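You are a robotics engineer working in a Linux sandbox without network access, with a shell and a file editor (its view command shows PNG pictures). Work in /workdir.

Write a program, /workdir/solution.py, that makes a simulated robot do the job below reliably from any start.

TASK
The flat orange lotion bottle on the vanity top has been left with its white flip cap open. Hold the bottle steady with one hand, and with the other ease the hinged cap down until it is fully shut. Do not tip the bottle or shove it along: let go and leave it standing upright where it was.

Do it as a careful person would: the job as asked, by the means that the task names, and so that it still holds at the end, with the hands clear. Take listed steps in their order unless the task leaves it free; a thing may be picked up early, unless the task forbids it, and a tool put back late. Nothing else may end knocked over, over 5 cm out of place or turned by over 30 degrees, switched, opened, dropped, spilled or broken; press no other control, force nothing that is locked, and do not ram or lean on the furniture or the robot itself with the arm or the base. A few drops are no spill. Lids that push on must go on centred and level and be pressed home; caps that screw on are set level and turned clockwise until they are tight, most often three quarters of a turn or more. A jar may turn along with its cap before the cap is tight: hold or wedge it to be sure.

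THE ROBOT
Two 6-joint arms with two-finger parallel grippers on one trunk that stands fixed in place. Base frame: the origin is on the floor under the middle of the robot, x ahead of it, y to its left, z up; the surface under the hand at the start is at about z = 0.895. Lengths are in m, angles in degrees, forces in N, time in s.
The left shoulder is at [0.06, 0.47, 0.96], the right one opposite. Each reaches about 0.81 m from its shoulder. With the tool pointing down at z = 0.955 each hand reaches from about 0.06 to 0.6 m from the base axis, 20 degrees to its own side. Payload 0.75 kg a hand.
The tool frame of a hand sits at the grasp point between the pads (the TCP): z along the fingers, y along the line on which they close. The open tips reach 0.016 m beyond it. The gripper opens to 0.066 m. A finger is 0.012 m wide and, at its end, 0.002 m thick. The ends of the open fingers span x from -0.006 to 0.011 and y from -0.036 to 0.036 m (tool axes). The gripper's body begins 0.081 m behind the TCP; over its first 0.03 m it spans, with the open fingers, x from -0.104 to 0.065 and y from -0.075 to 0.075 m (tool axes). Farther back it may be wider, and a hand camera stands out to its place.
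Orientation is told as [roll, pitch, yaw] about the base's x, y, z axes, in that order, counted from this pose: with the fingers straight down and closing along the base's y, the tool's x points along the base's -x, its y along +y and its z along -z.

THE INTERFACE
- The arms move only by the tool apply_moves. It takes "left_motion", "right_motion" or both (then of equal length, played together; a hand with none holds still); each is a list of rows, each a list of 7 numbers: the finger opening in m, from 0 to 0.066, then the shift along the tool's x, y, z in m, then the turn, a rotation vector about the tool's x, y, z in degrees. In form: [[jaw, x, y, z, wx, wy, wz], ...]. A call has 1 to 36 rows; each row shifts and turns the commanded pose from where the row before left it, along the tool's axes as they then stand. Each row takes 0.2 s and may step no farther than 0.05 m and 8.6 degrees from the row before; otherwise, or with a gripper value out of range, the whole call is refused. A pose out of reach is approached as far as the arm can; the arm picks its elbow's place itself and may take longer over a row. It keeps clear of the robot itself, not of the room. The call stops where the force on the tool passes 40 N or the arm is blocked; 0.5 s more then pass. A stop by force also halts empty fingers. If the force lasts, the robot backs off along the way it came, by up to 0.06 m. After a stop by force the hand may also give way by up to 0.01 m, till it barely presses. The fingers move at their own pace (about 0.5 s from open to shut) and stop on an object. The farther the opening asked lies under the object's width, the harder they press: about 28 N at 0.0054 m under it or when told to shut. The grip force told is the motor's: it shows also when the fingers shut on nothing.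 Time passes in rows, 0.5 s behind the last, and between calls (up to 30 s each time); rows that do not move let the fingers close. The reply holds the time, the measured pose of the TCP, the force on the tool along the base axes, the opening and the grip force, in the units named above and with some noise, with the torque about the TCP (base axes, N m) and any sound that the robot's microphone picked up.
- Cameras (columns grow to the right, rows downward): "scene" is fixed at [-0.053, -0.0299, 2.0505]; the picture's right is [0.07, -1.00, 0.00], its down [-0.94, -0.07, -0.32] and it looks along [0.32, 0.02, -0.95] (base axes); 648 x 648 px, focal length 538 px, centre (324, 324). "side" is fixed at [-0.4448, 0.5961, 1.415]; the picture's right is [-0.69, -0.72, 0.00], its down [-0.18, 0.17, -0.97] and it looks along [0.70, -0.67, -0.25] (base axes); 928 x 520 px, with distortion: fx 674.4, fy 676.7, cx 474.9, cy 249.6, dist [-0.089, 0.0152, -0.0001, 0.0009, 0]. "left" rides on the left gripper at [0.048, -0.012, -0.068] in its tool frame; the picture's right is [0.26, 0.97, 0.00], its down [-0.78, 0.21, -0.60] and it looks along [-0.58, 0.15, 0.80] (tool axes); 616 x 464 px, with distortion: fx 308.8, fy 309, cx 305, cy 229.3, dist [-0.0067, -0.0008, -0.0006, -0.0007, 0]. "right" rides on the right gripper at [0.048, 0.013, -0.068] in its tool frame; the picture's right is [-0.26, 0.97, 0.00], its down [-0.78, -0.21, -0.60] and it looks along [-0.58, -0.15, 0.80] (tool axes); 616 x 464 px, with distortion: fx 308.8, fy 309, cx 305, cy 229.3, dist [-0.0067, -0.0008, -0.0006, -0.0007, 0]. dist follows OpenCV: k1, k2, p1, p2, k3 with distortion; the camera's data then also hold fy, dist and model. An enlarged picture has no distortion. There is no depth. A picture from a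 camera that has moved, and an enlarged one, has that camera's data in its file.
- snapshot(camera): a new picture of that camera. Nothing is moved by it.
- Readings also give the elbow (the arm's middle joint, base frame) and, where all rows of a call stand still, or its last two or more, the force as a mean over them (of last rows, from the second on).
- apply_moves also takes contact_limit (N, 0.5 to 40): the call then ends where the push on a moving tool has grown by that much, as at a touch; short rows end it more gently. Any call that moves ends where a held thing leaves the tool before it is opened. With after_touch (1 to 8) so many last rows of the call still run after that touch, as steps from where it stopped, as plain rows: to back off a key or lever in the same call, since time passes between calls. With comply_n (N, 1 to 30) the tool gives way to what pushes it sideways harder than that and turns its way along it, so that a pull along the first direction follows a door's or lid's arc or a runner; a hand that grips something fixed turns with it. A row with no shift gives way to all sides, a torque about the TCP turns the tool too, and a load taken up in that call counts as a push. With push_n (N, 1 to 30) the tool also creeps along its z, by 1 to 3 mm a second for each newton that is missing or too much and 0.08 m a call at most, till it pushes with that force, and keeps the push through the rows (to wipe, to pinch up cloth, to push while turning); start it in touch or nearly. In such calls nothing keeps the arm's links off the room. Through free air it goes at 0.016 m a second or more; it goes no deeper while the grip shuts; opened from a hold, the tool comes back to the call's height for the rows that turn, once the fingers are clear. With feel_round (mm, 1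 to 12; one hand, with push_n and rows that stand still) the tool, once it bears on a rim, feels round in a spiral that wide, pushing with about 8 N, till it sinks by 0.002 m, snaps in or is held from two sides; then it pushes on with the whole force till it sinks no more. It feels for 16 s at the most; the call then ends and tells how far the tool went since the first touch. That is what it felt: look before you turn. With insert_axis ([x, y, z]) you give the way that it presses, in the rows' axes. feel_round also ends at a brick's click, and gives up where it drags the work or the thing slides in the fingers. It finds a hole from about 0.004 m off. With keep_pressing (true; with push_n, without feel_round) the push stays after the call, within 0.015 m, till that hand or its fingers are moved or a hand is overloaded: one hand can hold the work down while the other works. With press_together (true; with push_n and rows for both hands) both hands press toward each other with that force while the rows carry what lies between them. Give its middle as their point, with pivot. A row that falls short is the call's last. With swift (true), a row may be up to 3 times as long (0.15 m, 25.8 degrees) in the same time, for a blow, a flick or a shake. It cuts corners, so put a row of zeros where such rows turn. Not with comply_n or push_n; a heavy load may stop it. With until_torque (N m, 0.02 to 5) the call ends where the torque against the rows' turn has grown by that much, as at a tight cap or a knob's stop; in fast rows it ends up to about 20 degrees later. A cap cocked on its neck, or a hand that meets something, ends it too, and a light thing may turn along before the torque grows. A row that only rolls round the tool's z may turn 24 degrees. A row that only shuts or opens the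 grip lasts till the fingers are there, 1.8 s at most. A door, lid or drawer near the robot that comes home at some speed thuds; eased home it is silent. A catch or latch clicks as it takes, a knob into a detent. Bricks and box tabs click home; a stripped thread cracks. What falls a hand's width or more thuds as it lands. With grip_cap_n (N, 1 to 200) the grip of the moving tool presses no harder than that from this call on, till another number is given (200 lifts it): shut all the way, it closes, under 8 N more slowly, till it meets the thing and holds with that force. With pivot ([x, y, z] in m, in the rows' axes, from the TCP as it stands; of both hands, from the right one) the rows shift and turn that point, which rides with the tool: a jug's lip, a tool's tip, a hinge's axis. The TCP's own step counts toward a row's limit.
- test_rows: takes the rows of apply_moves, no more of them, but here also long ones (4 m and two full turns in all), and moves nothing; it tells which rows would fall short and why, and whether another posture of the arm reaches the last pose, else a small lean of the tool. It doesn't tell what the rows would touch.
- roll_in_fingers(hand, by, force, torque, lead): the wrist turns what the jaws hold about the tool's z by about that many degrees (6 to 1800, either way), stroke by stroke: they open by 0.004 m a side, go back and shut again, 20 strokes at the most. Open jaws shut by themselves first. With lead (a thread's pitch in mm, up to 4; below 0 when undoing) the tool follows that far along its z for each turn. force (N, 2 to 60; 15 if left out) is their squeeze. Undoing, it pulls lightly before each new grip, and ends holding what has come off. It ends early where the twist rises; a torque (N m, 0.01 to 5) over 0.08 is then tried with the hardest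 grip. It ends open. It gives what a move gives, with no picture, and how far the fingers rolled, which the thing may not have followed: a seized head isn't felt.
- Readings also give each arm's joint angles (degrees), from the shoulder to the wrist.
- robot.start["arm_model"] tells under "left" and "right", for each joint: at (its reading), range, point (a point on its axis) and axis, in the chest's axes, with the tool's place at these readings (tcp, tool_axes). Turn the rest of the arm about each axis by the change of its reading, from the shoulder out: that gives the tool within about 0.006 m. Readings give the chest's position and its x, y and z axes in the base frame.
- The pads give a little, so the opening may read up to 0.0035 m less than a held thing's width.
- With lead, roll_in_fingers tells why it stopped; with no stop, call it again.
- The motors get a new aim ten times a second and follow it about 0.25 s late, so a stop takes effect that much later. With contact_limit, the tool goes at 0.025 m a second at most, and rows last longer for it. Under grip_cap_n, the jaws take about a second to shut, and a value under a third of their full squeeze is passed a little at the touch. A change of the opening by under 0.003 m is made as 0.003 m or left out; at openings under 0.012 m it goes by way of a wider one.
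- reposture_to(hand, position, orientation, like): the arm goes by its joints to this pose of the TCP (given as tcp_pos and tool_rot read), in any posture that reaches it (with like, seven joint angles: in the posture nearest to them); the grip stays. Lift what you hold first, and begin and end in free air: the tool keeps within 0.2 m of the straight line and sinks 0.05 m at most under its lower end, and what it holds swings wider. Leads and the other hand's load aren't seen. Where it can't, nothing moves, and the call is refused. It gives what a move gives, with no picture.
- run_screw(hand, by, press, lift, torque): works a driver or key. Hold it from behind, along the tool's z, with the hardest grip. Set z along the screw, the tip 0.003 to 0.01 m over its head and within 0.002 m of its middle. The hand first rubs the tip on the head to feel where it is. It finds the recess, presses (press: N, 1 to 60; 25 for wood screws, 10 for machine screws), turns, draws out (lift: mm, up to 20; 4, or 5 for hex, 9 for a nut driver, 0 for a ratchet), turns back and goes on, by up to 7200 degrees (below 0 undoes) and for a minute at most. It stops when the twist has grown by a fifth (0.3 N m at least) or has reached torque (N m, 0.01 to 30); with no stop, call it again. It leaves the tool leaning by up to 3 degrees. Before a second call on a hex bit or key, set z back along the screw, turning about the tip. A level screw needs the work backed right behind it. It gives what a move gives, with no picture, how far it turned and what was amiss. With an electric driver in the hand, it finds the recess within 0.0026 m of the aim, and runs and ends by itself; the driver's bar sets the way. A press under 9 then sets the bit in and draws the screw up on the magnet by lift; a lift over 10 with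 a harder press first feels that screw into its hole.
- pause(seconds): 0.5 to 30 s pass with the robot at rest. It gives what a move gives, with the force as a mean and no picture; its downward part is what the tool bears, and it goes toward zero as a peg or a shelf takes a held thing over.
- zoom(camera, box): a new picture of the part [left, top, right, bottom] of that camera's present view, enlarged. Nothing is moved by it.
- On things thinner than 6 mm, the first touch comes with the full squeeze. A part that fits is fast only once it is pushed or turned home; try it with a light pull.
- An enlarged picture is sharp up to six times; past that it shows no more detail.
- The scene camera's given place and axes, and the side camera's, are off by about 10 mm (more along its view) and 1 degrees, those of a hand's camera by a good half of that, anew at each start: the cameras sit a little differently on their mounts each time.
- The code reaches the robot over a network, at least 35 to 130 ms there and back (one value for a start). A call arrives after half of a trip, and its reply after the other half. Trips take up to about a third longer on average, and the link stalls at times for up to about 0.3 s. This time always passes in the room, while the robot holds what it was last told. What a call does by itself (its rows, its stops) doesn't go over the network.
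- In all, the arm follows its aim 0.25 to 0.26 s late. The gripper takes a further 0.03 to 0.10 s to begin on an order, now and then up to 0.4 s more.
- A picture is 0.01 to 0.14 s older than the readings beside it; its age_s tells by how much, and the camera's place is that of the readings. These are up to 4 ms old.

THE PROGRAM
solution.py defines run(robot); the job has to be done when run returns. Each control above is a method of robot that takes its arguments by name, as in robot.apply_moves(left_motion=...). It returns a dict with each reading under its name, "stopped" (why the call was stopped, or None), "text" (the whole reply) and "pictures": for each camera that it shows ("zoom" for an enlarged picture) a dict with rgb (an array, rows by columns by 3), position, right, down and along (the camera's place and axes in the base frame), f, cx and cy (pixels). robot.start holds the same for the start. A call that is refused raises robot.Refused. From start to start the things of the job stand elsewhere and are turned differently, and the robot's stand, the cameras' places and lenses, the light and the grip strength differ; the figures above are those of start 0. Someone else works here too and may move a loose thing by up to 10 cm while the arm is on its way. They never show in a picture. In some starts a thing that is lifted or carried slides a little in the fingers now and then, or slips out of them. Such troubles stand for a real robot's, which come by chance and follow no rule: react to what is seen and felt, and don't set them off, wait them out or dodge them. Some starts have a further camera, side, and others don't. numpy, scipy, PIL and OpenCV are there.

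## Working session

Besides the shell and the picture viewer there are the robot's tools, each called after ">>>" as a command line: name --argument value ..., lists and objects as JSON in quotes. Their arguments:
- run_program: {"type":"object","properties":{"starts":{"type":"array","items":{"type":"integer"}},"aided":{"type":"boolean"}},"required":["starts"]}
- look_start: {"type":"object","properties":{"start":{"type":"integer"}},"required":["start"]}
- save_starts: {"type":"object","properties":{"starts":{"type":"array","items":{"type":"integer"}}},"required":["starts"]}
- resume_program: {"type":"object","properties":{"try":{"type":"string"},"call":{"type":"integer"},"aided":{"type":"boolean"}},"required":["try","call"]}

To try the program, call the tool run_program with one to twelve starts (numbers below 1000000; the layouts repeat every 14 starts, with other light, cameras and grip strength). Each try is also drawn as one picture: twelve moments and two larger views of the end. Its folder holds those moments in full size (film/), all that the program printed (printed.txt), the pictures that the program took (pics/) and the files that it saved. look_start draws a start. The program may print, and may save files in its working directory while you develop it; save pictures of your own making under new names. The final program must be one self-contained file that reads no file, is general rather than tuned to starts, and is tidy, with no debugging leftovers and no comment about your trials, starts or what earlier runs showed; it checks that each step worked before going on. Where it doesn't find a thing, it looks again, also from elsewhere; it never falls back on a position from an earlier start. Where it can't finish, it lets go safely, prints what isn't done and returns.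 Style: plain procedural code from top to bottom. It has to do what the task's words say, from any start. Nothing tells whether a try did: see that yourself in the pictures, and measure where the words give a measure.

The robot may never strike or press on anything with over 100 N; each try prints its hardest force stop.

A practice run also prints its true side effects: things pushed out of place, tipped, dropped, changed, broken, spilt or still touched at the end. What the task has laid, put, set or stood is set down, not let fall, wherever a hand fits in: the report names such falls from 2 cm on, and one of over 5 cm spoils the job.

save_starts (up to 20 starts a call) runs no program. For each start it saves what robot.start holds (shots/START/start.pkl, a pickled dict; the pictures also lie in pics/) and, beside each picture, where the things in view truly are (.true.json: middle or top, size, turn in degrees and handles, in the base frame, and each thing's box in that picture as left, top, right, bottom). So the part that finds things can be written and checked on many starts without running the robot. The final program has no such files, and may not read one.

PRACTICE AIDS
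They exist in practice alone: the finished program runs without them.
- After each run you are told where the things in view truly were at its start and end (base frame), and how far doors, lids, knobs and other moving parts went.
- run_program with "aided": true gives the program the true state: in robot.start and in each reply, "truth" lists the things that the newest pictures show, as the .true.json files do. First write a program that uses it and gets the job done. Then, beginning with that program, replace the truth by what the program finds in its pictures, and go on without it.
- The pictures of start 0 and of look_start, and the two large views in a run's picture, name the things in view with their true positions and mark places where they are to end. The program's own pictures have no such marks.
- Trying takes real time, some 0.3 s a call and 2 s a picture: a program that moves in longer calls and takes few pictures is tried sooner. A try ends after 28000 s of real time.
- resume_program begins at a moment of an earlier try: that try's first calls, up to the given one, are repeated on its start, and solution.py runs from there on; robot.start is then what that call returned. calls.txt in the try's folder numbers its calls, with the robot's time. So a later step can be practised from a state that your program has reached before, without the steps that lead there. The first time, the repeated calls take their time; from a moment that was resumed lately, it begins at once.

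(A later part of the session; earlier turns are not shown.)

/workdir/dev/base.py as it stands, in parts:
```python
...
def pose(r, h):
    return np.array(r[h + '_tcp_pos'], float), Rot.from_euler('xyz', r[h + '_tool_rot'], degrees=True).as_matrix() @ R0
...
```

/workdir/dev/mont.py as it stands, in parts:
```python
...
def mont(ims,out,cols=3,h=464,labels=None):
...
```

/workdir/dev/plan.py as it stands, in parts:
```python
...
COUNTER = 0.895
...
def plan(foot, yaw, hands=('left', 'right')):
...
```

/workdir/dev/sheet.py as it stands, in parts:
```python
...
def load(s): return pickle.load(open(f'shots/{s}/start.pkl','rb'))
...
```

>>> run_program --starts '[1,4,5,7,8,13]' --aided true

```text
start 1: the program ran to its end; ended at 9 s after 12 calls; force stops 0; side effects: none; picture: runs/004_start1/film.png
truly, at the start (base frame, m): after sun lotion middle [0.401, -0.03, 0.986], turned -110.0 degrees; after sun lotion cap middle [0.411, -0.034, 1.095], turned to 60.0 degrees (shut 0.0, open 125.0); hand soap pump middle [0.606, 0.3, 1.074], slid to -0.0 (shut 0.0, open 0.014); hand soap middle [0.612, 0.305, 0.971], turned -50.0 degrees; distilled water bottle cap middle [0.31, -0.9, 1.058], turned -90.0 degrees; mint mouthwash bottle cap middle [0.41, -0.885, 1.048], turned -80.0 degrees
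truly, at the end (base frame, m): after sun lotion middle [0.401, -0.03, 0.986], turned -110.0 degrees; after sun lotion cap middle [0.411, -0.034, 1.095], turned to 60.0 degrees (shut 0.0, open 125.0); jar candle middle [0.51, 0.098, 0.932], turned 0.0 degrees; rose hand wash pump middle [0.634, -0.129, 1.074], slid to -0.0 (shut 0.0, open 0.014); rose hand wash middle [0.64, -0.125, 0.971], turned -60.0 degrees; top vanity drawer middle [0.443, 0.041, 0.765], slid to 0.0 (shut 0.0, open 0.39); powder brush middle [0.721, -0.001, 0.984], turned -111.0 degrees; purple emery board middle [0.729, -0.089, 0.975], turned -79.0 degrees; blue emery board middle [0.728, -0.071, 0.975], turned -101.0 degrees; hand soap pump middle [0.606, 0.3, 1.074], slid to -0.0 (shut 0.0, open 0.014); deodorant cap middle [0.74, -0.145, 1.065], turned -55.0 degrees; deodorant spray middle [0.74, -0.145, 0.986], turned -55.0 degrees; glass tumbler middle [0.738, -0.08, 0.95], turned 0.0 degrees; brush cup middle [0.736, -0.008, 0.945], turned 0.0 degrees; hand soap middle [0.612, 0.305, 0.971], turned -50.0 degrees; right sink hot tap middle [0.728, -0.317, 0.926], turned to 0.0 degrees (shut 0.0, open 80.0)
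truly, parts that move: after sun lotion cap turns from 0 (shut) to 125 (open) degrees: 60 at the start, 60 to 60 on the way, 60 at the end; hand soap pump slides from 0 (shut) to 14 (open) mm: -0 at the start, -0 to -0 on the way, -0 at the end; rose hand wash pump slides from 0 (shut) to 14 (open) mm: -0 at the start, -0 to -0 on the way, -0 at the end; top vanity drawer slides from 0 (shut) to 390 (open) mm: 0 at the start, 0 to 0 on the way, 0 at the end; right sink hot tap turns from 0 (shut) to 80 (open) degrees: 0 at the start, 0 to 0 on the way, 0 at the end
right repost 2.8 [ 0.  -0.3 -0.2] [-0.2 -0.2  0.2] [85.5, 38.9, -101.6] [  86.   39. -101.] None
left repost 4.9 [ 1.3  2.1 -1.2] [0.2 0.2 0.2] [0.1, 46.2, -0.2] [-0. 46.  0.] None
right err [-1.9 -2.8 -6.8] [-0.6  0.7  0.1] [104.0, 31.2, -118.6] None
left err [-0.5  1.1 -5.3] [ 0.7  0.4 -0. ] [0.0, 49.2, -0.2] None

start 4: the program ran to its end; ended at 9 s after 12 calls; force stops 0; side effects: none; picture: runs/004_start4/film.png
truly, at the start (base frame, m): after sun lotion middle [0.399, 0.012, 0.986], turned 168.0 degrees; after sun lotion cap middle [0.397, 0.002, 1.095], turned to 60.0 degrees (shut 0.0, open 125.0); hand soap pump middle [0.606, 0.3, 1.074], slid to -0.0 (shut 0.0, open 0.014); hand soap middle [0.612, 0.305, 0.971], turned -50.0 degrees; distilled water bottle cap middle [0.31, -0.9, 1.058], turned -90.0 degrees; mint mouthwash bottle cap middle [0.41, -0.885, 1.048], turned -80.0 degrees
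truly, at the end (base frame, m): after sun lotion middle [0.399, 0.012, 0.986], turned 168.0 degrees; after sun lotion cap middle [0.397, 0.002, 1.095], turned to 60.0 degrees (shut 0.0, open 125.0); jar candle middle [0.51, 0.098, 0.932], turned 0.0 degrees; rose hand wash pump middle [0.634, -0.129, 1.074], slid to -0.0 (shut 0.0, open 0.014); top vanity drawer middle [0.443, 0.041, 0.765], slid to 0.0 (shut 0.0, open 0.39); rose hand wash middle [0.64, -0.125, 0.971], turned -60.0 degrees; powder brush middle [0.721, -0.001, 0.984], turned -111.0 degrees; blue emery board middle [0.728, -0.071, 0.975], turned -101.0 degrees; purple emery board middle [0.729, -0.089, 0.975], turned -79.0 degrees; deodorant cap middle [0.74, -0.145, 1.065], turned -55.0 degrees; glass tumbler middle [0.738, -0.08, 0.95], turned 0.0 degrees; deodorant spray middle [0.74, -0.145, 0.986], turned -55.0 degrees; brush cup middle [0.736, -0.008, 0.945], turned 0.0 degrees; hand soap pump middle [0.606, 0.3, 1.074], slid to -0.0 (shut 0.0, open 0.014); hand soap middle [0.612, 0.305, 0.971], turned -50.0 degrees
truly, parts that move: after sun lotion cap turns from 0 (shut) to 125 (open) degrees: 60 at the start, 60 to 60 on the way, 60 at the end; hand soap pump slides from 0 (shut) to 14 (open) mm: -0 at the start, -0 to -0 on the way, -0 at the end; top vanity drawer slides from 0 (shut) to 390 (open) mm: 0 at the start, 0 to 0 on the way, 0 at the end; rose hand wash pump slides from 0 (shut) to 14 (open) mm: -0 at the start, -0 to -0 on the way, -0 at the end
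left repost 2.8 [ 1.4  1.9 -2.5] [0.2 0.4 0.7] [-81.4, 73.9, 112.9] [-82.  74. 113.] None
right repost 4.9 [ 0.9 -2.1 -1.3] [-0.5  0.3 -0.1] [38.4, 48.7, -54.5] [ 39.  48. -55.] None
left err [-2.3  0.5 -3.4] [ 0.7  0.1 -0.6] [-89.0, 63.1, 117.1] None
right err [-2.1 -1.4 -7.1] [-0.3  0.4  0.2] [34.2, 45.6, -47.1] None

start 5: the program ran to its end; ended at 10 s after 12 calls; force stops 0; side effects: none; picture: runs/004_start5/film.png
truly, at the start (base frame, m): after sun lotion middle [0.56, 0.01, 0.986], turned -68.0 degrees; after sun lotion cap middle [0.57, 0.014, 1.095], turned to 60.0 degrees (shut 0.0, open 125.0); distilled water bottle cap middle [0.56, -0.8, 1.058], turned -90.0 degrees
truly, at the end (base frame, m): after sun lotion middle [0.56, 0.01, 0.986], turned -68.0 degrees; after sun lotion cap middle [0.57, 0.014, 1.095], turned to 60.0 degrees (shut 0.0, open 125.0); jar candle middle [0.76, 0.198, 0.932], turned 0.0 degrees; top vanity drawer middle [0.693, 0.141, 0.765], slid to 0.0 (shut 0.0, open 0.39); rose hand wash pump middle [0.884, -0.029, 1.074], slid to -0.0 (shut 0.0, open 0.014); rose hand wash middle [0.89, -0.025, 0.971], turned -60.0 degrees; powder brush middle [0.971, 0.099, 0.984], turned -111.0 degrees; blue emery board middle [0.978, 0.029, 0.975], turned -101.0 degrees; hand soap pump middle [0.856, 0.4, 1.074], slid to -0.0 (shut 0.0, open 0.014); purple emery board middle [0.979, 0.011, 0.975], turned -79.0 degrees
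truly, parts that move: after sun lotion cap turns from 0 (shut) to 125 (open) degrees: 60 at the start, 60 to 60 on the way, 60 at the end; top vanity drawer slides from 0 (shut) to 390 (open) mm: 0 at the start, 0 to 0 on the way, 0 at the end; rose hand wash pump slides from 0 (shut) to 14 (open) mm: -0 at the start, -0 to -0 on the way, -0 at the end; hand soap pump slides from 0 (shut) to 14 (open) mm: -0 at the start, -0 to -0 on the way, -0 at the end
left repost 2.6 [ 0.3  1.5 -2.4] [ 0.5  0.3 -0.3] [78.7, 44.4, -95.1] [ 80.  44. -96.] None
right repost 5.5 [ 0.8 -1.1 -2.2] [-0.5  0.5 -0. ] [0.9, 13.1, -1.0] [ 0. 12.  0.] None
left err [-2.1  1.  -6.2] [0.5 0.7 0.1] [83.9, 36.6, -98.2] None
right err [-0.4 -0.9 -5.8] [-0.2  0.3 -0. ] [-0.2, 17.0, 0.3] None

start 7: the program ran to its end; ended at 9 s after 12 calls; force stops 0; side effects: none; picture: runs/004_start7/film.png
truly, at the start (base frame, m): after sun lotion middle [0.333, -0.05, 0.986], turned 74.0 degrees; after sun lotion cap middle [0.323, -0.047, 1.095], turned to 60.0 degrees (shut 0.0, open 125.0); hand soap pump middle [0.656, 0.3, 1.074], slid to -0.0 (shut 0.0, open 0.014); rose hand wash pump middle [0.684, -0.129, 1.074], slid to -0.0 (shut 0.0, open 0.014); hand soap middle [0.662, 0.305, 0.971], turned -50.0 degrees
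truly, at the end (base frame, m): after sun lotion middle [0.333, -0.05, 0.986], turned 74.0 degrees; after sun lotion cap middle [0.323, -0.047, 1.095], turned to 60.0 degrees (shut 0.0, open 125.0); jar candle middle [0.56, 0.098, 0.932], turned 0.0 degrees; dental tape lid middle [0.464, 0.042, 0.748], turned to -0.0 degrees (shut 0.0, open 120.0); top vanity drawer middle [0.493, 0.041, 0.765], slid to 0.0 (shut 0.0, open 0.39); rose hand wash pump middle [0.684, -0.129, 1.074], slid to -0.0 (shut 0.0, open 0.014); rose hand wash middle [0.69, -0.125, 0.971], turned -60.0 degrees
truly, parts that move: after sun lotion cap turns from 0 (shut) to 125 (open) degrees: 60 at the start, 60 to 60 on the way, 60 at the end; hand soap pump slides from 0 (shut) to 14 (open) mm: -0 at the start, -0 to -0 on the way, -0 at the end; rose hand wash pump slides from 0 (shut) to 14 (open) mm: -0 at the start, -0 to -0 on the way, -0 at the end; top vanity drawer slides from 0 (shut) to 390 (open) mm: 0 at the start, 0 to 0 on the way, 0 at the end; dental tape lid turns from 0 (shut) to 120 (open) degrees: -0 at the start, -0 to -0 on the way, -0 at the end
right repost 3.0 [ 1.2  1.8 -8.6] [-0.9  1.4  0.5] [81.7, 43.4, -98.8] [ 82.  43. -99.] None
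left repost 5.0 [ 1.5  2.2 -0.6] [0.5 0.3 0.4] [0.0, 46.6, 0.0] [-0. 46.  0.] None
right err [-3.1 -3.   4.6] [ 0.2 -0.4 -0.1] [104.8, 32.4, -120.3] None
left err [-0.4  1.7 -6.2] [0.7 0.4 0. ] [0.1, 47.9, -0.1] None

start 8: the program ran to its end; ended at 10 s after 12 calls; force stops 0; side effects: none; picture: runs/004_start8/film.png
truly, at the start (base frame, m): after sun lotion middle [0.543, -0.008, 0.986], turned -25.0 degrees; after sun lotion cap middle [0.548, 0.002, 1.095], turned to 60.0 degrees (shut 0.0, open 125.0); distilled water bottle cap middle [0.46, -0.8, 1.058], turned -90.0 degrees; distilled water bottle middle [0.46, -0.8, 0.979], turned -90.0 degrees; mint mouthwash bottle cap middle [0.56, -0.785, 1.048], turned -80.0 degrees
truly, at the end (base frame, m): after sun lotion middle [0.543, -0.008, 0.986], turned -25.0 degrees; after sun lotion cap middle [0.548, 0.002, 1.095], turned to 60.0 degrees (shut 0.0, open 125.0); jar candle middle [0.66, 0.198, 0.932], turned 0.0 degrees; rose hand wash pump middle [0.784, -0.029, 1.074], slid to -0.0 (shut 0.0, open 0.014); rose hand wash middle [0.79, -0.025, 0.971], turned -60.0 degrees; deodorant cap middle [0.89, -0.045, 1.065], turned -55.0 degrees; powder brush middle [0.871, 0.099, 0.984], turned -111.0 degrees; purple emery board middle [0.879, 0.011, 0.975], turned -79.0 degrees; deodorant spray middle [0.89, -0.045, 0.986], turned -55.0 degrees; blue emery board middle [0.878, 0.029, 0.975], turned -101.0 degrees; glass tumbler middle [0.888, 0.02, 0.95], turned 0.0 degrees; brush cup middle [0.886, 0.092, 0.945], turned 0.0 degrees; right sink hot tap middle [0.878, -0.217, 0.926], turned to 0.0 degrees (shut 0.0, open 80.0)
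truly, parts that move: after sun lotion cap turns from 0 (shut) to 125 (open) degrees: 60 at the start, 60 to 60 on the way, 60 at the end; top vanity drawer slides from 0 (shut) to 390 (open) mm: 0 at the start, 0 to 0 on the way, 0 at the end; rose hand wash pump slides from 0 (shut) to 14 (open) mm: -0 at the start, -0 to -0 on the way, -0 at the end; right sink hot tap turns from 0 (shut) to 80 (open) degrees: 0 at the start, 0 to 0 on the way, 0 at the end
left repost 3.3 [ 1.9  1.4 -1.5] [0.  0.3 0.5] [-116.0, 44.1, 131.0] [-117.   44.  131.] None
right repost 5.7 [ 0.9 -1.4 -2.2] [-0.4  0.3  0.1] [33.5, 29.3, -40.5] [ 34.  29. -41.] None
left err [-3.7  0.4 -5.6] [ 0.9  0.3 -0.3] [-122.7, 38.4, 133.9] None
right err [-0.4 -2.  -6.1] [-0.5  0.5 -0.1] [25.9, 31.2, -31.0] None

start 13: the program ran to its end; ended at 10 s after 12 calls; force stops 0; side effects: none; picture: runs/004_start13/film.png
truly, at the start (base frame, m): after sun lotion middle [0.438, -0.044, 0.986], turned -39.0 degrees; after sun lotion cap middle [0.445, -0.036, 1.095], turned to 60.0 degrees (shut 0.0, open 125.0); hand soap pump middle [0.656, 0.25, 1.074], slid to -0.0 (shut 0.0, open 0.014)
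truly, at the end (base frame, m): after sun lotion middle [0.438, -0.044, 0.986], turned -39.0 degrees; after sun lotion cap middle [0.445, -0.036, 1.095], turned to 60.0 degrees (shut 0.0, open 125.0); jar candle middle [0.56, 0.048, 0.932], turned 0.0 degrees; top vanity drawer middle [0.493, -0.009, 0.765], slid to 0.0 (shut 0.0, open 0.39); rose hand wash pump middle [0.684, -0.179, 1.074], slid to -0.0 (shut 0.0, open 0.014); rose hand wash middle [0.69, -0.175, 0.971], turned -60.0 degrees; hand soap pump middle [0.656, 0.25, 1.074], slid to -0.0 (shut 0.0, open 0.014); hand soap middle [0.662, 0.255, 0.971], turned -50.0 degrees; powder brush middle [0.771, -0.051, 0.984], turned -111.0 degrees; blue emery board middle [0.778, -0.121, 0.975], turned -101.0 degrees; purple emery board middle [0.779, -0.139, 0.975], turned -79.0 degrees; brush cup middle [0.786, -0.058, 0.945], turned 0.0 degrees; deodorant cap middle [0.79, -0.195, 1.065], turned -55.0 degrees; glass tumbler middle [0.788, -0.13, 0.95], turned 0.0 degrees; deodorant spray middle [0.79, -0.195, 0.986], turned -55.0 degrees; teal toothbrush middle [0.751, 0.252, 0.992], turned -79.0 degrees
truly, parts that move: after sun lotion cap turns from 0 (shut) to 125 (open) degrees: 60 at the start, 60 to 60 on the way, 60 at the end; hand soap pump slides from 0 (shut) to 14 (open) mm: -0 at the start, -0 to -0 on the way, -0 at the end; top vanity drawer slides from 0 (shut) to 390 (open) mm: 0 at the start, 0 to 0 on the way, 0 at the end; rose hand wash pump slides from 0 (shut) to 14 (open) mm: -0 at the start, -0 to -0 on the way, -0 at the end
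left repost 3.3 [1.8 0.4 0.2] [-0.  -0.1  0.6] [-111.0, 33.0, 123.0] [-112.   33.  123.] None
right repost 5.5 [ 1.  -1.4 -1.1] [-0.4  0.4 -0.3] [-0.2, 46.3, 0.2] [ 0. 46. -0.] None
left err [-1.2  3.2 -5.6] [ 0.7  0.6 -0.2] [-124.0, 28.7, 134.0] None
right err [-1.8 -0.3 -3.9] [-0.6  0.4  0.2] [-0.1, 47.4, -0.1] None
```

```bash
cd /workdir; cat > dev/s5.py <<'E'
import sys; sys.path.insert(0,'dev')
from base import *; from mont import mont
L=[];lab=[]
for s in (1,4,8):
    st,log=pickle.load(open(f'runs/004_start{s}/log.pkl','rb'))
    for tag,rd,r in log:
        if tag in('hold_near','hold_near_zoom','push_near','push_near_zoom'):
            L.append(list(r['pictures'].values())[0]['rgb']); lab.append(f'{s} {tag}')
mont(L,'dev/m.png',4,320,lab)
E
python3 dev/s5.py
```

```text
(no output)
```

View /workdir/dev/m.png

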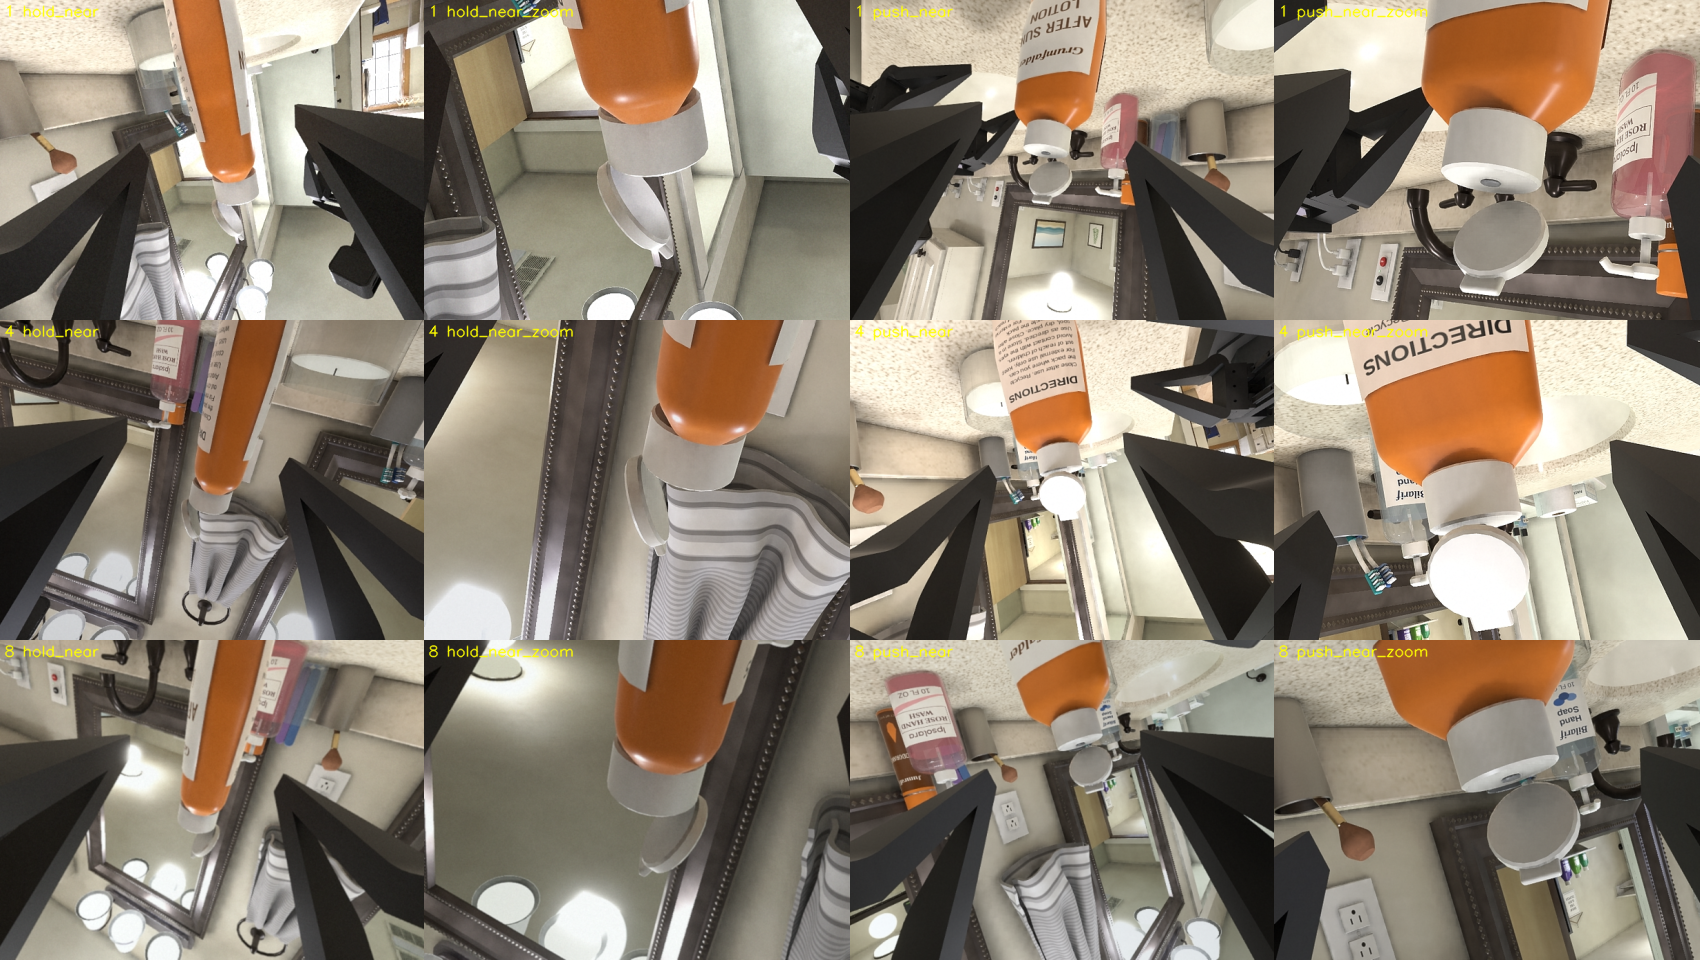

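```bash
cd /workdir; cat > dev/s6.py <<'E'
import sys; sys.path.insert(0,'dev')
from base import *; from mont import mont
L=[];lab=[]
for s in (4,8,1,7):
    st,log=pickle.load(open(f'runs/004_start{s}/log.pkl','rb'))
    for tag,rd,r in log:
        if tag=='side':
            im=r['pictures']['zoom']['rgb']; L.append(cv2.resize(im[:,464-130:464+130],None,fx=1.7,fy=1.7,interpolation=cv2.INTER_CUBIC)); lab.append(f'{s} {tag}')
mont(L,'dev/m.png',4,880,lab)
E
python3 dev/s6.py
```

```text
(no output)
```

View /workdir/dev/m.png

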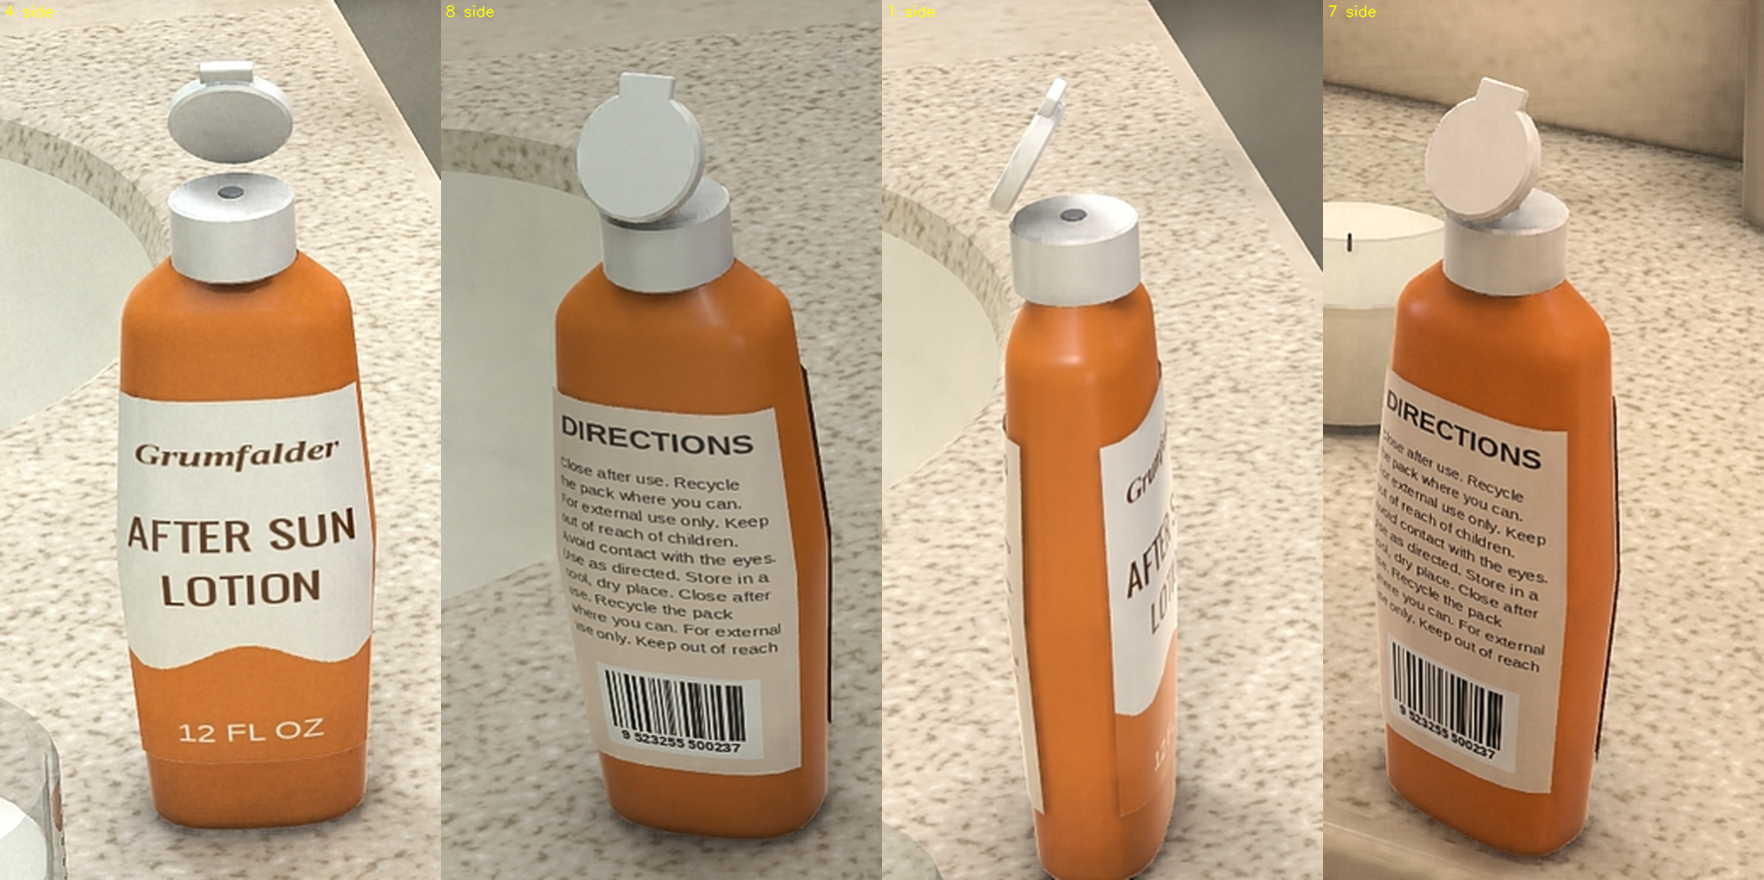

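```bash
cd /workdir; cat > dev/shape.py <<'E'
exec(open('dev/base.py').read()); exec(open('dev/plan.py').read())
import sys; sys.path.insert(0,'dev'); from mont import mont
from scipy.optimize import least_squares
from scipy.ndimage import map_coordinates
from scipy.sparse import lil_matrix
names='a0 b0 z1 a1 b1 z2 a2 b2 z3 a3 b3 a4 b4 n n4 zc rc phi phib zt zl zw amp k off ztb zlb'.split()
S0=dict(a0=.031,b0=.017,z1=.08,a1=.034,b1=.0195,z2=.146,a2=.0305,b2=.017,z3=.152,a3=.028,b3=.016,a4=.016,b4=.014,n=3.,n4=3.,zc=.165,rc=.016,phi=.55,phib=.55,zt=.128,zl=.02,zw=.053,amp=.003,k=230.,off=.001,ztb=.128,zlb=.02)
def surf(S,ang,z,off=0):
    Z=[0,S['z1'],S['z2'],S['z3'],.166]
    a=np.interp(z,Z,[S['a%d'%i] for i in range(5)])+off; b=np.interp(z,Z,[S['b%d'%i] for i in range(5)])+off; n=np.interp(z,Z,[S['n']]*4+[S['n4']])
    c,s=np.cos(ang),np.sin(ang); r=(np.abs(c)**n+np.abs(s)**n)**(-1/n)
    return np.stack(np.broadcast_arrays(a*r*c,b*r*s,z),-1)
ANG=np.linspace(0,2*np.pi,72,endpoint=False)
def verts(S):
    Z=np.array([0,S['z1'],S['z2'],S['z3'],.166])
    body=surf(S,ANG[None],Z[:,None]).reshape(-1,3)
    col=np.concatenate([np.column_stack([S['rc']*np.cos(ANG),S['rc']*np.sin(ANG),np.full(72,z)]) for z in (S['zc'],.182)])
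    return body,col
def label_par(S):
    out=[]
    for side in (1,-1):
        ph=S['phib'] if side>0 else S['phi']; zt=S['ztb'] if side>0 else S['zt']
        a=np.linspace(ph,np.pi-ph,25)*side
        zl=np.full(25,S['zlb']) if side>0 else S['zw']+S['amp']*np.cos(S['k']*surf(S,a,np.full(25,S['zw']))[:,0])
        A=np.r_[a,np.full(20,a[-1]),a[::-1],np.full(20,a[0])]; Z=np.r_[zl,np.linspace(zl[-1],zt,22)[1:-1],np.full(25,zt),np.linspace(zt,zl[0],22)[1:-1]]
        out.append((A,Z) if side>0 else (A[::-1],Z[::-1]))
    return out
def project(c,pos,ax,P):
    d=(P-pos)@ax.T; x=d[...,0]/d[...,2]; y=d[...,1]/d[...,2]
    if 'dist' in c:
        k1,k2,p1,p2,k3=c['dist']; r2=x*x+y*y; g=1+r2*(k1+r2*(k2+r2*k3))
        x,y=x*g+2*p1*x*y+p2*(r2+2*x*x), y*g+p1*(r2+2*y*y)+2*p2*x*y
    return np.stack([c['cx']+c['f']*x,c['cy']+c.get('fy',c['f'])*y],-1)
def samp(g,u): return map_coordinates(g,[u[...,1]-.5,u[...,0]-.5],order=1,mode='constant',cval=np.nan)
def lid(th=60):
    p=np.concatenate([np.column_stack([.016*np.cos(ANG),.016*np.sin(ANG)-.016,np.full(72,z)]) for z in (0,.005)]+[[[x,-.037,z] for x in (-.007,.007) for z in (.003,.006)]])
    return Rot.from_euler('x',-th,degrees=True).apply(p)+[0,.016,.183]
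def cam(v,x):
    Q=Rot.from_rotvec(x[3:]).as_matrix(); m=np.array([0,0,.13])
    return m+Q@(v['pos']-m)+x[:3], v['ax']@Q.T
def hull_samples(uv,step):
    h=cv2.convexHull(uv.astype(np.float32),returnPoints=False)[:,0]; q=uv[h]; L=np.linalg.norm(np.roll(q,-1,0)-q,axis=1); cum=np.r_[0,np.cumsum(L)]
    s=np.arange(step/2,cum[-1],step); k=np.searchsorted(cum,s)-1; t=(s-cum[k])/L[k]
    d=(np.roll(q,-1,0)-q)[k]/L[k][:,None]; n=np.stack([d[:,1],-d[:,0]],1)
    return h[k],np.roll(h,-1)[k],t,n,q.astype(np.float32)
def inside(poly,u,m=0): return np.array([cv2.pointPolygonTest(poly,(float(a),float(b)),True)>m for a,b in u])
def build(v,S):
    pos,ax=cam(v,v['x']); pr=lambda P:project(v['c'],pos,ax,P)
    body,col=verts(S); ub,uc=pr(body),pr(col); px=v['c']['f']/np.linalg.norm(pos-[0,0,.13])*.001
    i,j,t,n,hb=hull_samples(ub,2.5*px); P=body[i]+t[:,None]*(body[j]-body[i])
    i2,j2,t2,n2,hc=hull_samples(uc,1.5*px); P2=col[i2]+t2[:,None]*(col[j2]-col[i2])
    hl=cv2.convexHull(pr(lid()).astype(np.float32)); above=pos[2]>.166
    ang=np.abs(np.arctan2(P[:,1]/.0195,np.abs(P[:,0])/.034))
    k1=~((ang>S['phi']-.25)&(P[:,2]>.015)&(P[:,2]<.133))&(P[:,2]<.162)&(P[:,2]>0.004)
    if above: k1&=~inside(hc,pr(P),-1*px)&~inside(hl,pr(P),-1*px)
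    k2=inside(hb,pr(P2),2*px)&~inside(hl,pr(P2),-1*px)&above
    k3=[];n3=[]
    for A,Z in label_par(S):
        Q=surf(S,A,Z,S['off']); N=np.cross(surf(S,A+1e-3,Z)-surf(S,A,Z),surf(S,A,Z+1e-4)-surf(S,A,Z)); N/=np.linalg.norm(N,axis=1)[:,None]
        d=pos-Q; d/=np.linalg.norm(d,axis=1)[:,None]; u=pr(Q); tt=np.roll(u,-1,0)-np.roll(u,1,0); tt/=np.linalg.norm(tt,axis=1)[:,None]
        k=((N*d).sum(1)>.2)&inside(hb,u,1.5*px)&~inside(hc,u,-px)&~inside(hl,u,-px); k[[0,24,25,44,45,69,70,89,19,20,64,65]]=False
        k3.append(k); n3.append(np.stack([tt[:,1],-tt[:,0]],1))
    v['sel']=(i[k1],j[k1],t[k1],i2[k2],j2[k2],t2[k2],np.concatenate(k3)); v['n']=np.vstack([n[k1],-n2[k2],np.vstack(n3)[np.concatenate(k3)]]); v['px']=px
    v['kind']=np.r_[np.zeros(k1.sum()),np.ones(k2.sum()),np.full(np.concatenate(k3).sum(),2)]
def geom(S): return (*verts(S),np.vstack([surf(S,A,Z,S['off']) for A,Z in label_par(S)]))
def points(v,G):
    i,j,t,i2,j2,t2,k3=v['sel']; body,col,lab=G
    return np.vstack([body[i]+t[:,None]*(body[j]-body[i]),col[i2]+t2[:,None]*(col[j2]-col[i2]),lab[k3]])
def measure(v,S,mm):
    build(v,S); u=project(v['c'],*cam(v,v['x']),points(v,geom(S))); n=v['n']; r=max(3,mm*v['px'])
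    o=np.arange(-r-1.5,r+1.51,.5); prof=samp(v['g'],u[:,None]+o[None,:,None]*n[:,None])
    gr=np.nan_to_num(prof[:,:-6]-prof[:,6:]); oo=o[3:-3]; i=gr.argmax(1)
    w=np.clip(gr-0.5*gr.max(1,keepdims=True),0,None)*(np.abs(oo[None]-oo[i][:,None])<3.5)
    v['q']=u+((w*oo).sum(1)/(w.sum(1)+1e-9))[:,None]*n; v['w']=(gr.max(1)>25)*np.isfinite(prof).all(1)*1.0
def res(v,x,G,c=.3):
    e=((project(v['c'],*cam(v,x),points(v,G))-v['q'])*v['n']).sum(1)*v['w']/v['px']
    return e/np.sqrt(np.sqrt(1+(e/c)**2))/.3
def prior(v,x): return np.r_[x[:3]/0.02,x[3:]/(0.05 if v['hand'] else .012)]
def mask(v,S,x,sc):
    pos,ax=cam(v,x); pr=lambda P:np.round(project(v['c'],pos,ax,P)*sc*16).astype(np.int32)+PAD*16
    H,W=v['g'].shape; m=np.zeros((int(H*sc)+2*PAD,int(W*sc)+2*PAD),np.uint8); body,col=verts(S)
    cv2.fillConvexPoly(m,cv2.convexHull(pr(body)),1,shift=4)
    for A,Z in label_par(S):
        a=A[:25] if A[0]>0 else A[::-1][:25]; zl=Z[:25] if A[0]>0 else Z[::-1][:25]
        for k in range(24):
            Q=surf(S,a[[k,k+1,k+1,k+1,k,k]],np.array([zl[k],zl[k+1],S['z1'],S['zt'],S['zt'],S['z1']]),.001)
            N=np.cross(Q[1]-Q[0],Q[3]-Q[1])*np.sign(a[0])
            if N@(pos-Q[2])>0: cv2.fillPoly(m,[pr(Q)],0,shift=4)
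    if pos[2]>.166:
        for P in (col,lid()): cv2.fillConvexPoly(m,cv2.convexHull(pr(P)),0,shift=4)
    return m
PAD=40
def coarse(v,S):
    sc=.25; ob=cv2.resize(((v['g']>.45*v['r'])&(v['r']>60)).astype(np.float32),None,fx=sc,fy=sc,interpolation=cv2.INTER_AREA)*2-1
    ob=np.pad(ob,2*PAD); best=(-1e9,)
    for dz in (-.02,-.01,0,.01,.02) if v['hand'] else (0,):
        for ro in (-5,-2.5,0,2.5,5) if v['hand'] else (0,):
            d=np.array([0,0,.13])-v['pos']; D=np.linalg.norm(d); d/=D
            x=np.r_[d*dz,d*np.radians(ro)]; m=mask(v,S,x,sc).astype(np.float32)
            r=cv2.matchTemplate(ob[:m.shape[0]+2*PAD,:m.shape[1]+2*PAD],m,cv2.TM_CCORR); _,s,_,l=cv2.minMaxLoc(r)
            if s>best[0]:
                sh=(np.array(l)-PAD)/sc/v['c']['f']*(d@v['ax'][2])*D; x[:3]-=sh@v['ax'][:2]; best=(s,x)
    v['x']=best[1]
V=[]
for s in (1,4,5,7,8,13):
    st,log=pickle.load(open(f'runs/004_start{s}/log.pkl','rb')); b=[o for o in st['truth'] if o['name']=='after sun lotion'][0]
    B=Rot.from_euler('z',b['yaw'],degrees=True).as_matrix(); foot=np.array([*b['centre'][:2],COUNTER])
    for tag,rd,r in log:
        if tag.endswith('zoom'): continue
        (k,c),=r['pictures'].items(); im=c['rgb'].astype(np.float32)
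        v=dict(s=s,tag=tag,c=c,g=im[...,0]-1.3*im[...,2],r=im[...,0],pos=B.T@(c['position']-foot),ax=np.array([c['right'],c['down'],c['along']])@B,hand=k!='zoom'); V.append(v)
        if k!='zoom' and s in (1,4):
            p,R=pose(rd,k); print(k,(R.T@(c['position']-p)).round(4),(R.T@c['along']).round(4),(R.T@c['right']).round(4))
S=dict(S0)
for v in V: coarse(v,S)
def fitpose(v,S,rs):
    G=geom(S)
    for mm in rs:
        measure(v,S,mm); v['x']=least_squares(lambda x:np.r_[res(v,x,G,mm/5),prior(v,x)],v['x'],x_scale=.001,max_nfev=15).x
NS=len(names); s0=np.array([S0[k] for k in names])
for it,rs in enumerate(((8,6,4,3),(4,3),(3,2),(2,2),(2,1.5))):
    for v in V: fitpose(v,S,rs)
    def F(z):
        S=dict(zip(names,z[:NS])); G=geom(S)
        return np.concatenate([(z[:NS]-s0)/(np.abs(s0)*.2+.002)]+[np.r_[res(v,z[NS+6*i:NS+6+6*i],G),prior(v,z[NS+6*i:NS+6+6*i])] for i,v in enumerate(V)])
    N=np.cumsum([NS]+[len(v['n'])+6 for v in V]); Sp=lil_matrix((N[-1],NS+6*len(V))); Sp[:,:NS]=1
    for i in range(len(V)): Sp[N[i]:N[i+1],NS+6*i:NS+6+6*i]=1
    sol=least_squares(F,np.r_[[S[k] for k in names],np.concatenate([v['x'] for v in V])],jac_sparsity=Sp,x_scale='jac',max_nfev=20)
    S=dict(zip(names,sol.x[:NS]))
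    for i,v in enumerate(V): v['x']=sol.x[NS+6*i:NS+6+6*i]
    print(it,sol.cost)
print({k:round(float(x),4) for k,x in S.items()})
L=[];G=geom(S)
for v in V:
    e=res(v,v['x'],G,100)*.3
    print(v['s'],v['tag'],(v['x'][:3]*1000).round(1),np.degrees(v['x'][3:]).round(1),int(v['w'].sum()),np.median(np.abs(e[v['w']>0])).round(2))
    im=cv2.resize(v['c']['rgb'],None,fx=2,fy=2); u=project(v['c'],*cam(v,v['x']),points(v,G))
    for a,w,ee in zip(u,v['w'],e): cv2.circle(im,(int(a[0]*2),int(a[1]*2)),2,(0,0,255) if not w else (0,255,0) if abs(ee)<.4 else (255,0,255),-1)
    for a in project(v['c'],*cam(v,v['x']),np.vstack([lid()[::2],verts(S)[1][::2]])): cv2.circle(im,(int(a[0]*2),int(a[1]*2)),1,(255,0,0),-1)
    cx=int(np.clip(np.median(u[:,0])*2,330,im.shape[1]-330)); v['im']=im[:,cx-330:cx+330]
pickle.dump((S,[{k:v[k] for k in ('s','tag','c','pos','ax','x','hand')} for v in V]),open('dev/shape.pkl','wb'))
mont([v['im'] for v in V if v['s'] in (4,8) and v['tag'] in ('side','scene','hold_near','push_near')],'dev/m.png',4,620)
E
time python3 dev/shape.py
```

```text
right [ 0.0476  0.0129 -0.068 ] [-0.5767 -0.1562  0.8019] [-0.2591  0.9659  0.0017]
left [ 0.0479 -0.0137 -0.0681] [-0.5762  0.1497  0.8035] [0.255  0.967  0.0028]
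right [ 0.0475  0.013  -0.0682] [-0.5769 -0.155   0.802 ] [-2.585e-01  9.660e-01  8.000e-04]
left [ 0.0474 -0.0133 -0.0684] [-0.5755  0.1502  0.8038] [0.2553 0.9668 0.0021]
left [ 0.0476 -0.0137 -0.0675] [-0.5779  0.1501  0.8021] [0.2541 0.9672 0.0021]
right [ 0.0475  0.0122 -0.0681] [-0.577  -0.1533  0.8022] [-2.557e-01  9.668e-01  9.000e-04]
left [ 0.0474 -0.0136 -0.0675] [-0.5775  0.154   0.8017] [ 0.256   0.9666 -0.0013]
right [ 0.0478  0.0118 -0.0681] [-0.5772 -0.1531  0.8021] [-2.557e-01  9.667e-01  6.000e-04]
0 1138.7477437112236
1 578.9917946340366
2 385.2865579887206
3 374.39812806938056
4 361.9868945855875
{'a0': 0.029, 'b0': 0.0166, 'z1': 0.082, 'a1': 0.0351, 'b1': 0.0202, 'z2': 0.1493, 'a2': 0.0302, 'b2': 0.0172, 'z3': 0.1538, 'a3': 0.0284, 'b3': 0.0163, 'a4': 0.0155, 'b4': 0.0088, 'n': 2.9422, 'n4': 3.3106, 'zc': 0.1644, 'rc': 0.0164, 'phi': 0.4851, 'phib': 0.5528, 'zt': 0.132, 'zl': 0.02, 'zw': 0.0562, 'amp': 0.0037, 'k': 130.2274, 'off': 0.0009, 'ztb': 0.132, 'zlb': 0.0237}
1 scene [-6.3 -1.1  0.3] [ 0.   0.2 -0. ] 39 0.08
1 side [10.9 -5.9  3.2] [-0.5  0.3  0.5] 99 0.06
1 hold_far [-2.7  6.7  1.7] [2.4 1.1 1.4] 51 0.12
1 push_far [ 0.6  2.4 -6.8] [ 0.2  2.8 -1.4] 109 0.08
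1 hold_near [-4.   4.7 -1.3] [ 2.4 -0.4  1.4] 61 0.07
1 push_near [-0.9  3.8 -5.8] [ 0.2  2.7 -1.6] 86 0.06
4 scene [-11.4 -12.   18.6] [-0.1  0.1 -0. ] 46 0.05
4 side [-2.3 -4.3  3.5] [-0.3 -0.1  0.3] 154 0.07
4 hold_far [-0.  15.6  4.9] [-1.1  1.1 -1.3] 53 0.07
4 push_far [  6.4   9.3 -14.7] [ 2.5  0.4 -1.4] 147 0.11
4 hold_near [-0.3 14.   1.7] [-0.9 -0.2 -1.9] 59 0.04
4 push_near [  8.7   7.  -10.5] [ 2.4  0.3 -0.4] 107 0.06
5 scene [-11.5  11.6  -0.8] [ 0.6  0.6 -0.3] 56 0.04
5 side [ 1.8  6.3 -1.6] [ 0.6 -0.   0.2] 112 0.06
5 hold_far [-6.3 10.9 13.8] [-5.5 -2.   1.7] 62 0.06
5 push_far [-2.  -9.1 -2.2] [-2.5 -1.7  0. ] 91 0.11
5 hold_near [-9.3 15.1  9.2] [-5.6 -1.6  2.2] 56 0.06
5 push_near [-1.3 -6.2 -2.1] [-1.5 -1.6  0.3] 94 0.1
7 scene [-1.6  2.3 -3. ] [ 0.3  0.1 -0. ] 113 0.05
7 side [ -2.4 -13.2   1.6] [ 0.  -0.2 -1. ] 110 0.04
7 hold_far [-16.1  -4.    6.3] [ 2.7 -2.2 -0.6] 57 0.14
7 push_far [ 1.  -1.1 -1.3] [ 0.4 -0.9 -0.8] 106 0.13
7 hold_near [-15.9  -4.    5. ] [ 2.7 -1.5  0.4] 57 0.24
7 push_near [ 0.6 -1.5 -0.6] [ 1.3 -1.3 -1.1] 78 0.07
8 scene [  9.3 -23.1   3.1] [-0.7 -0.5  0. ] 58 0.07
8 side [ 4.5 -5.8 -1.4] [ 0.1 -0.   0.2] 116 0.04
8 hold_far [-0.8 -3.7 -1.5] [2.6 1.5 0.5] 56 0.13
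8 push_far [ 8.7 -0.7  9.3] [ 0.8  3.3 -2.4] 103 0.11
8 hold_near [-1.1 -3.3 -2. ] [ 2.1  2.  -0.5] 62 0.1
8 push_near [ 6.6 -0.2  7.5] [ 0.8  3.8 -1.4] 82 0.07
13 scene [-10.6  18.   -8.6] [0.4 0.9 0. ] 104 0.05
13 side [15.3  8.4  3.4] [-0.3  0.1  0.6] 110 0.05
13 hold_far [ 4.  27.8 -5.9] [-4.6  1.   4.8] 51 0.06
13 push_far [ 2.8  9.2 -7.6] [-1.2  0.5 -0.6] 98 0.08
13 hold_near [ 5.  27.7 -3.1] [-4.6  2.6  4.8] 58 0.05
13 push_near [ 0.9  9.9 -6.7] [-1.6  0.6 -0.6] 81 0.06
real	0m19.776s
user	0m19.256s
sys	0m0.642s
```

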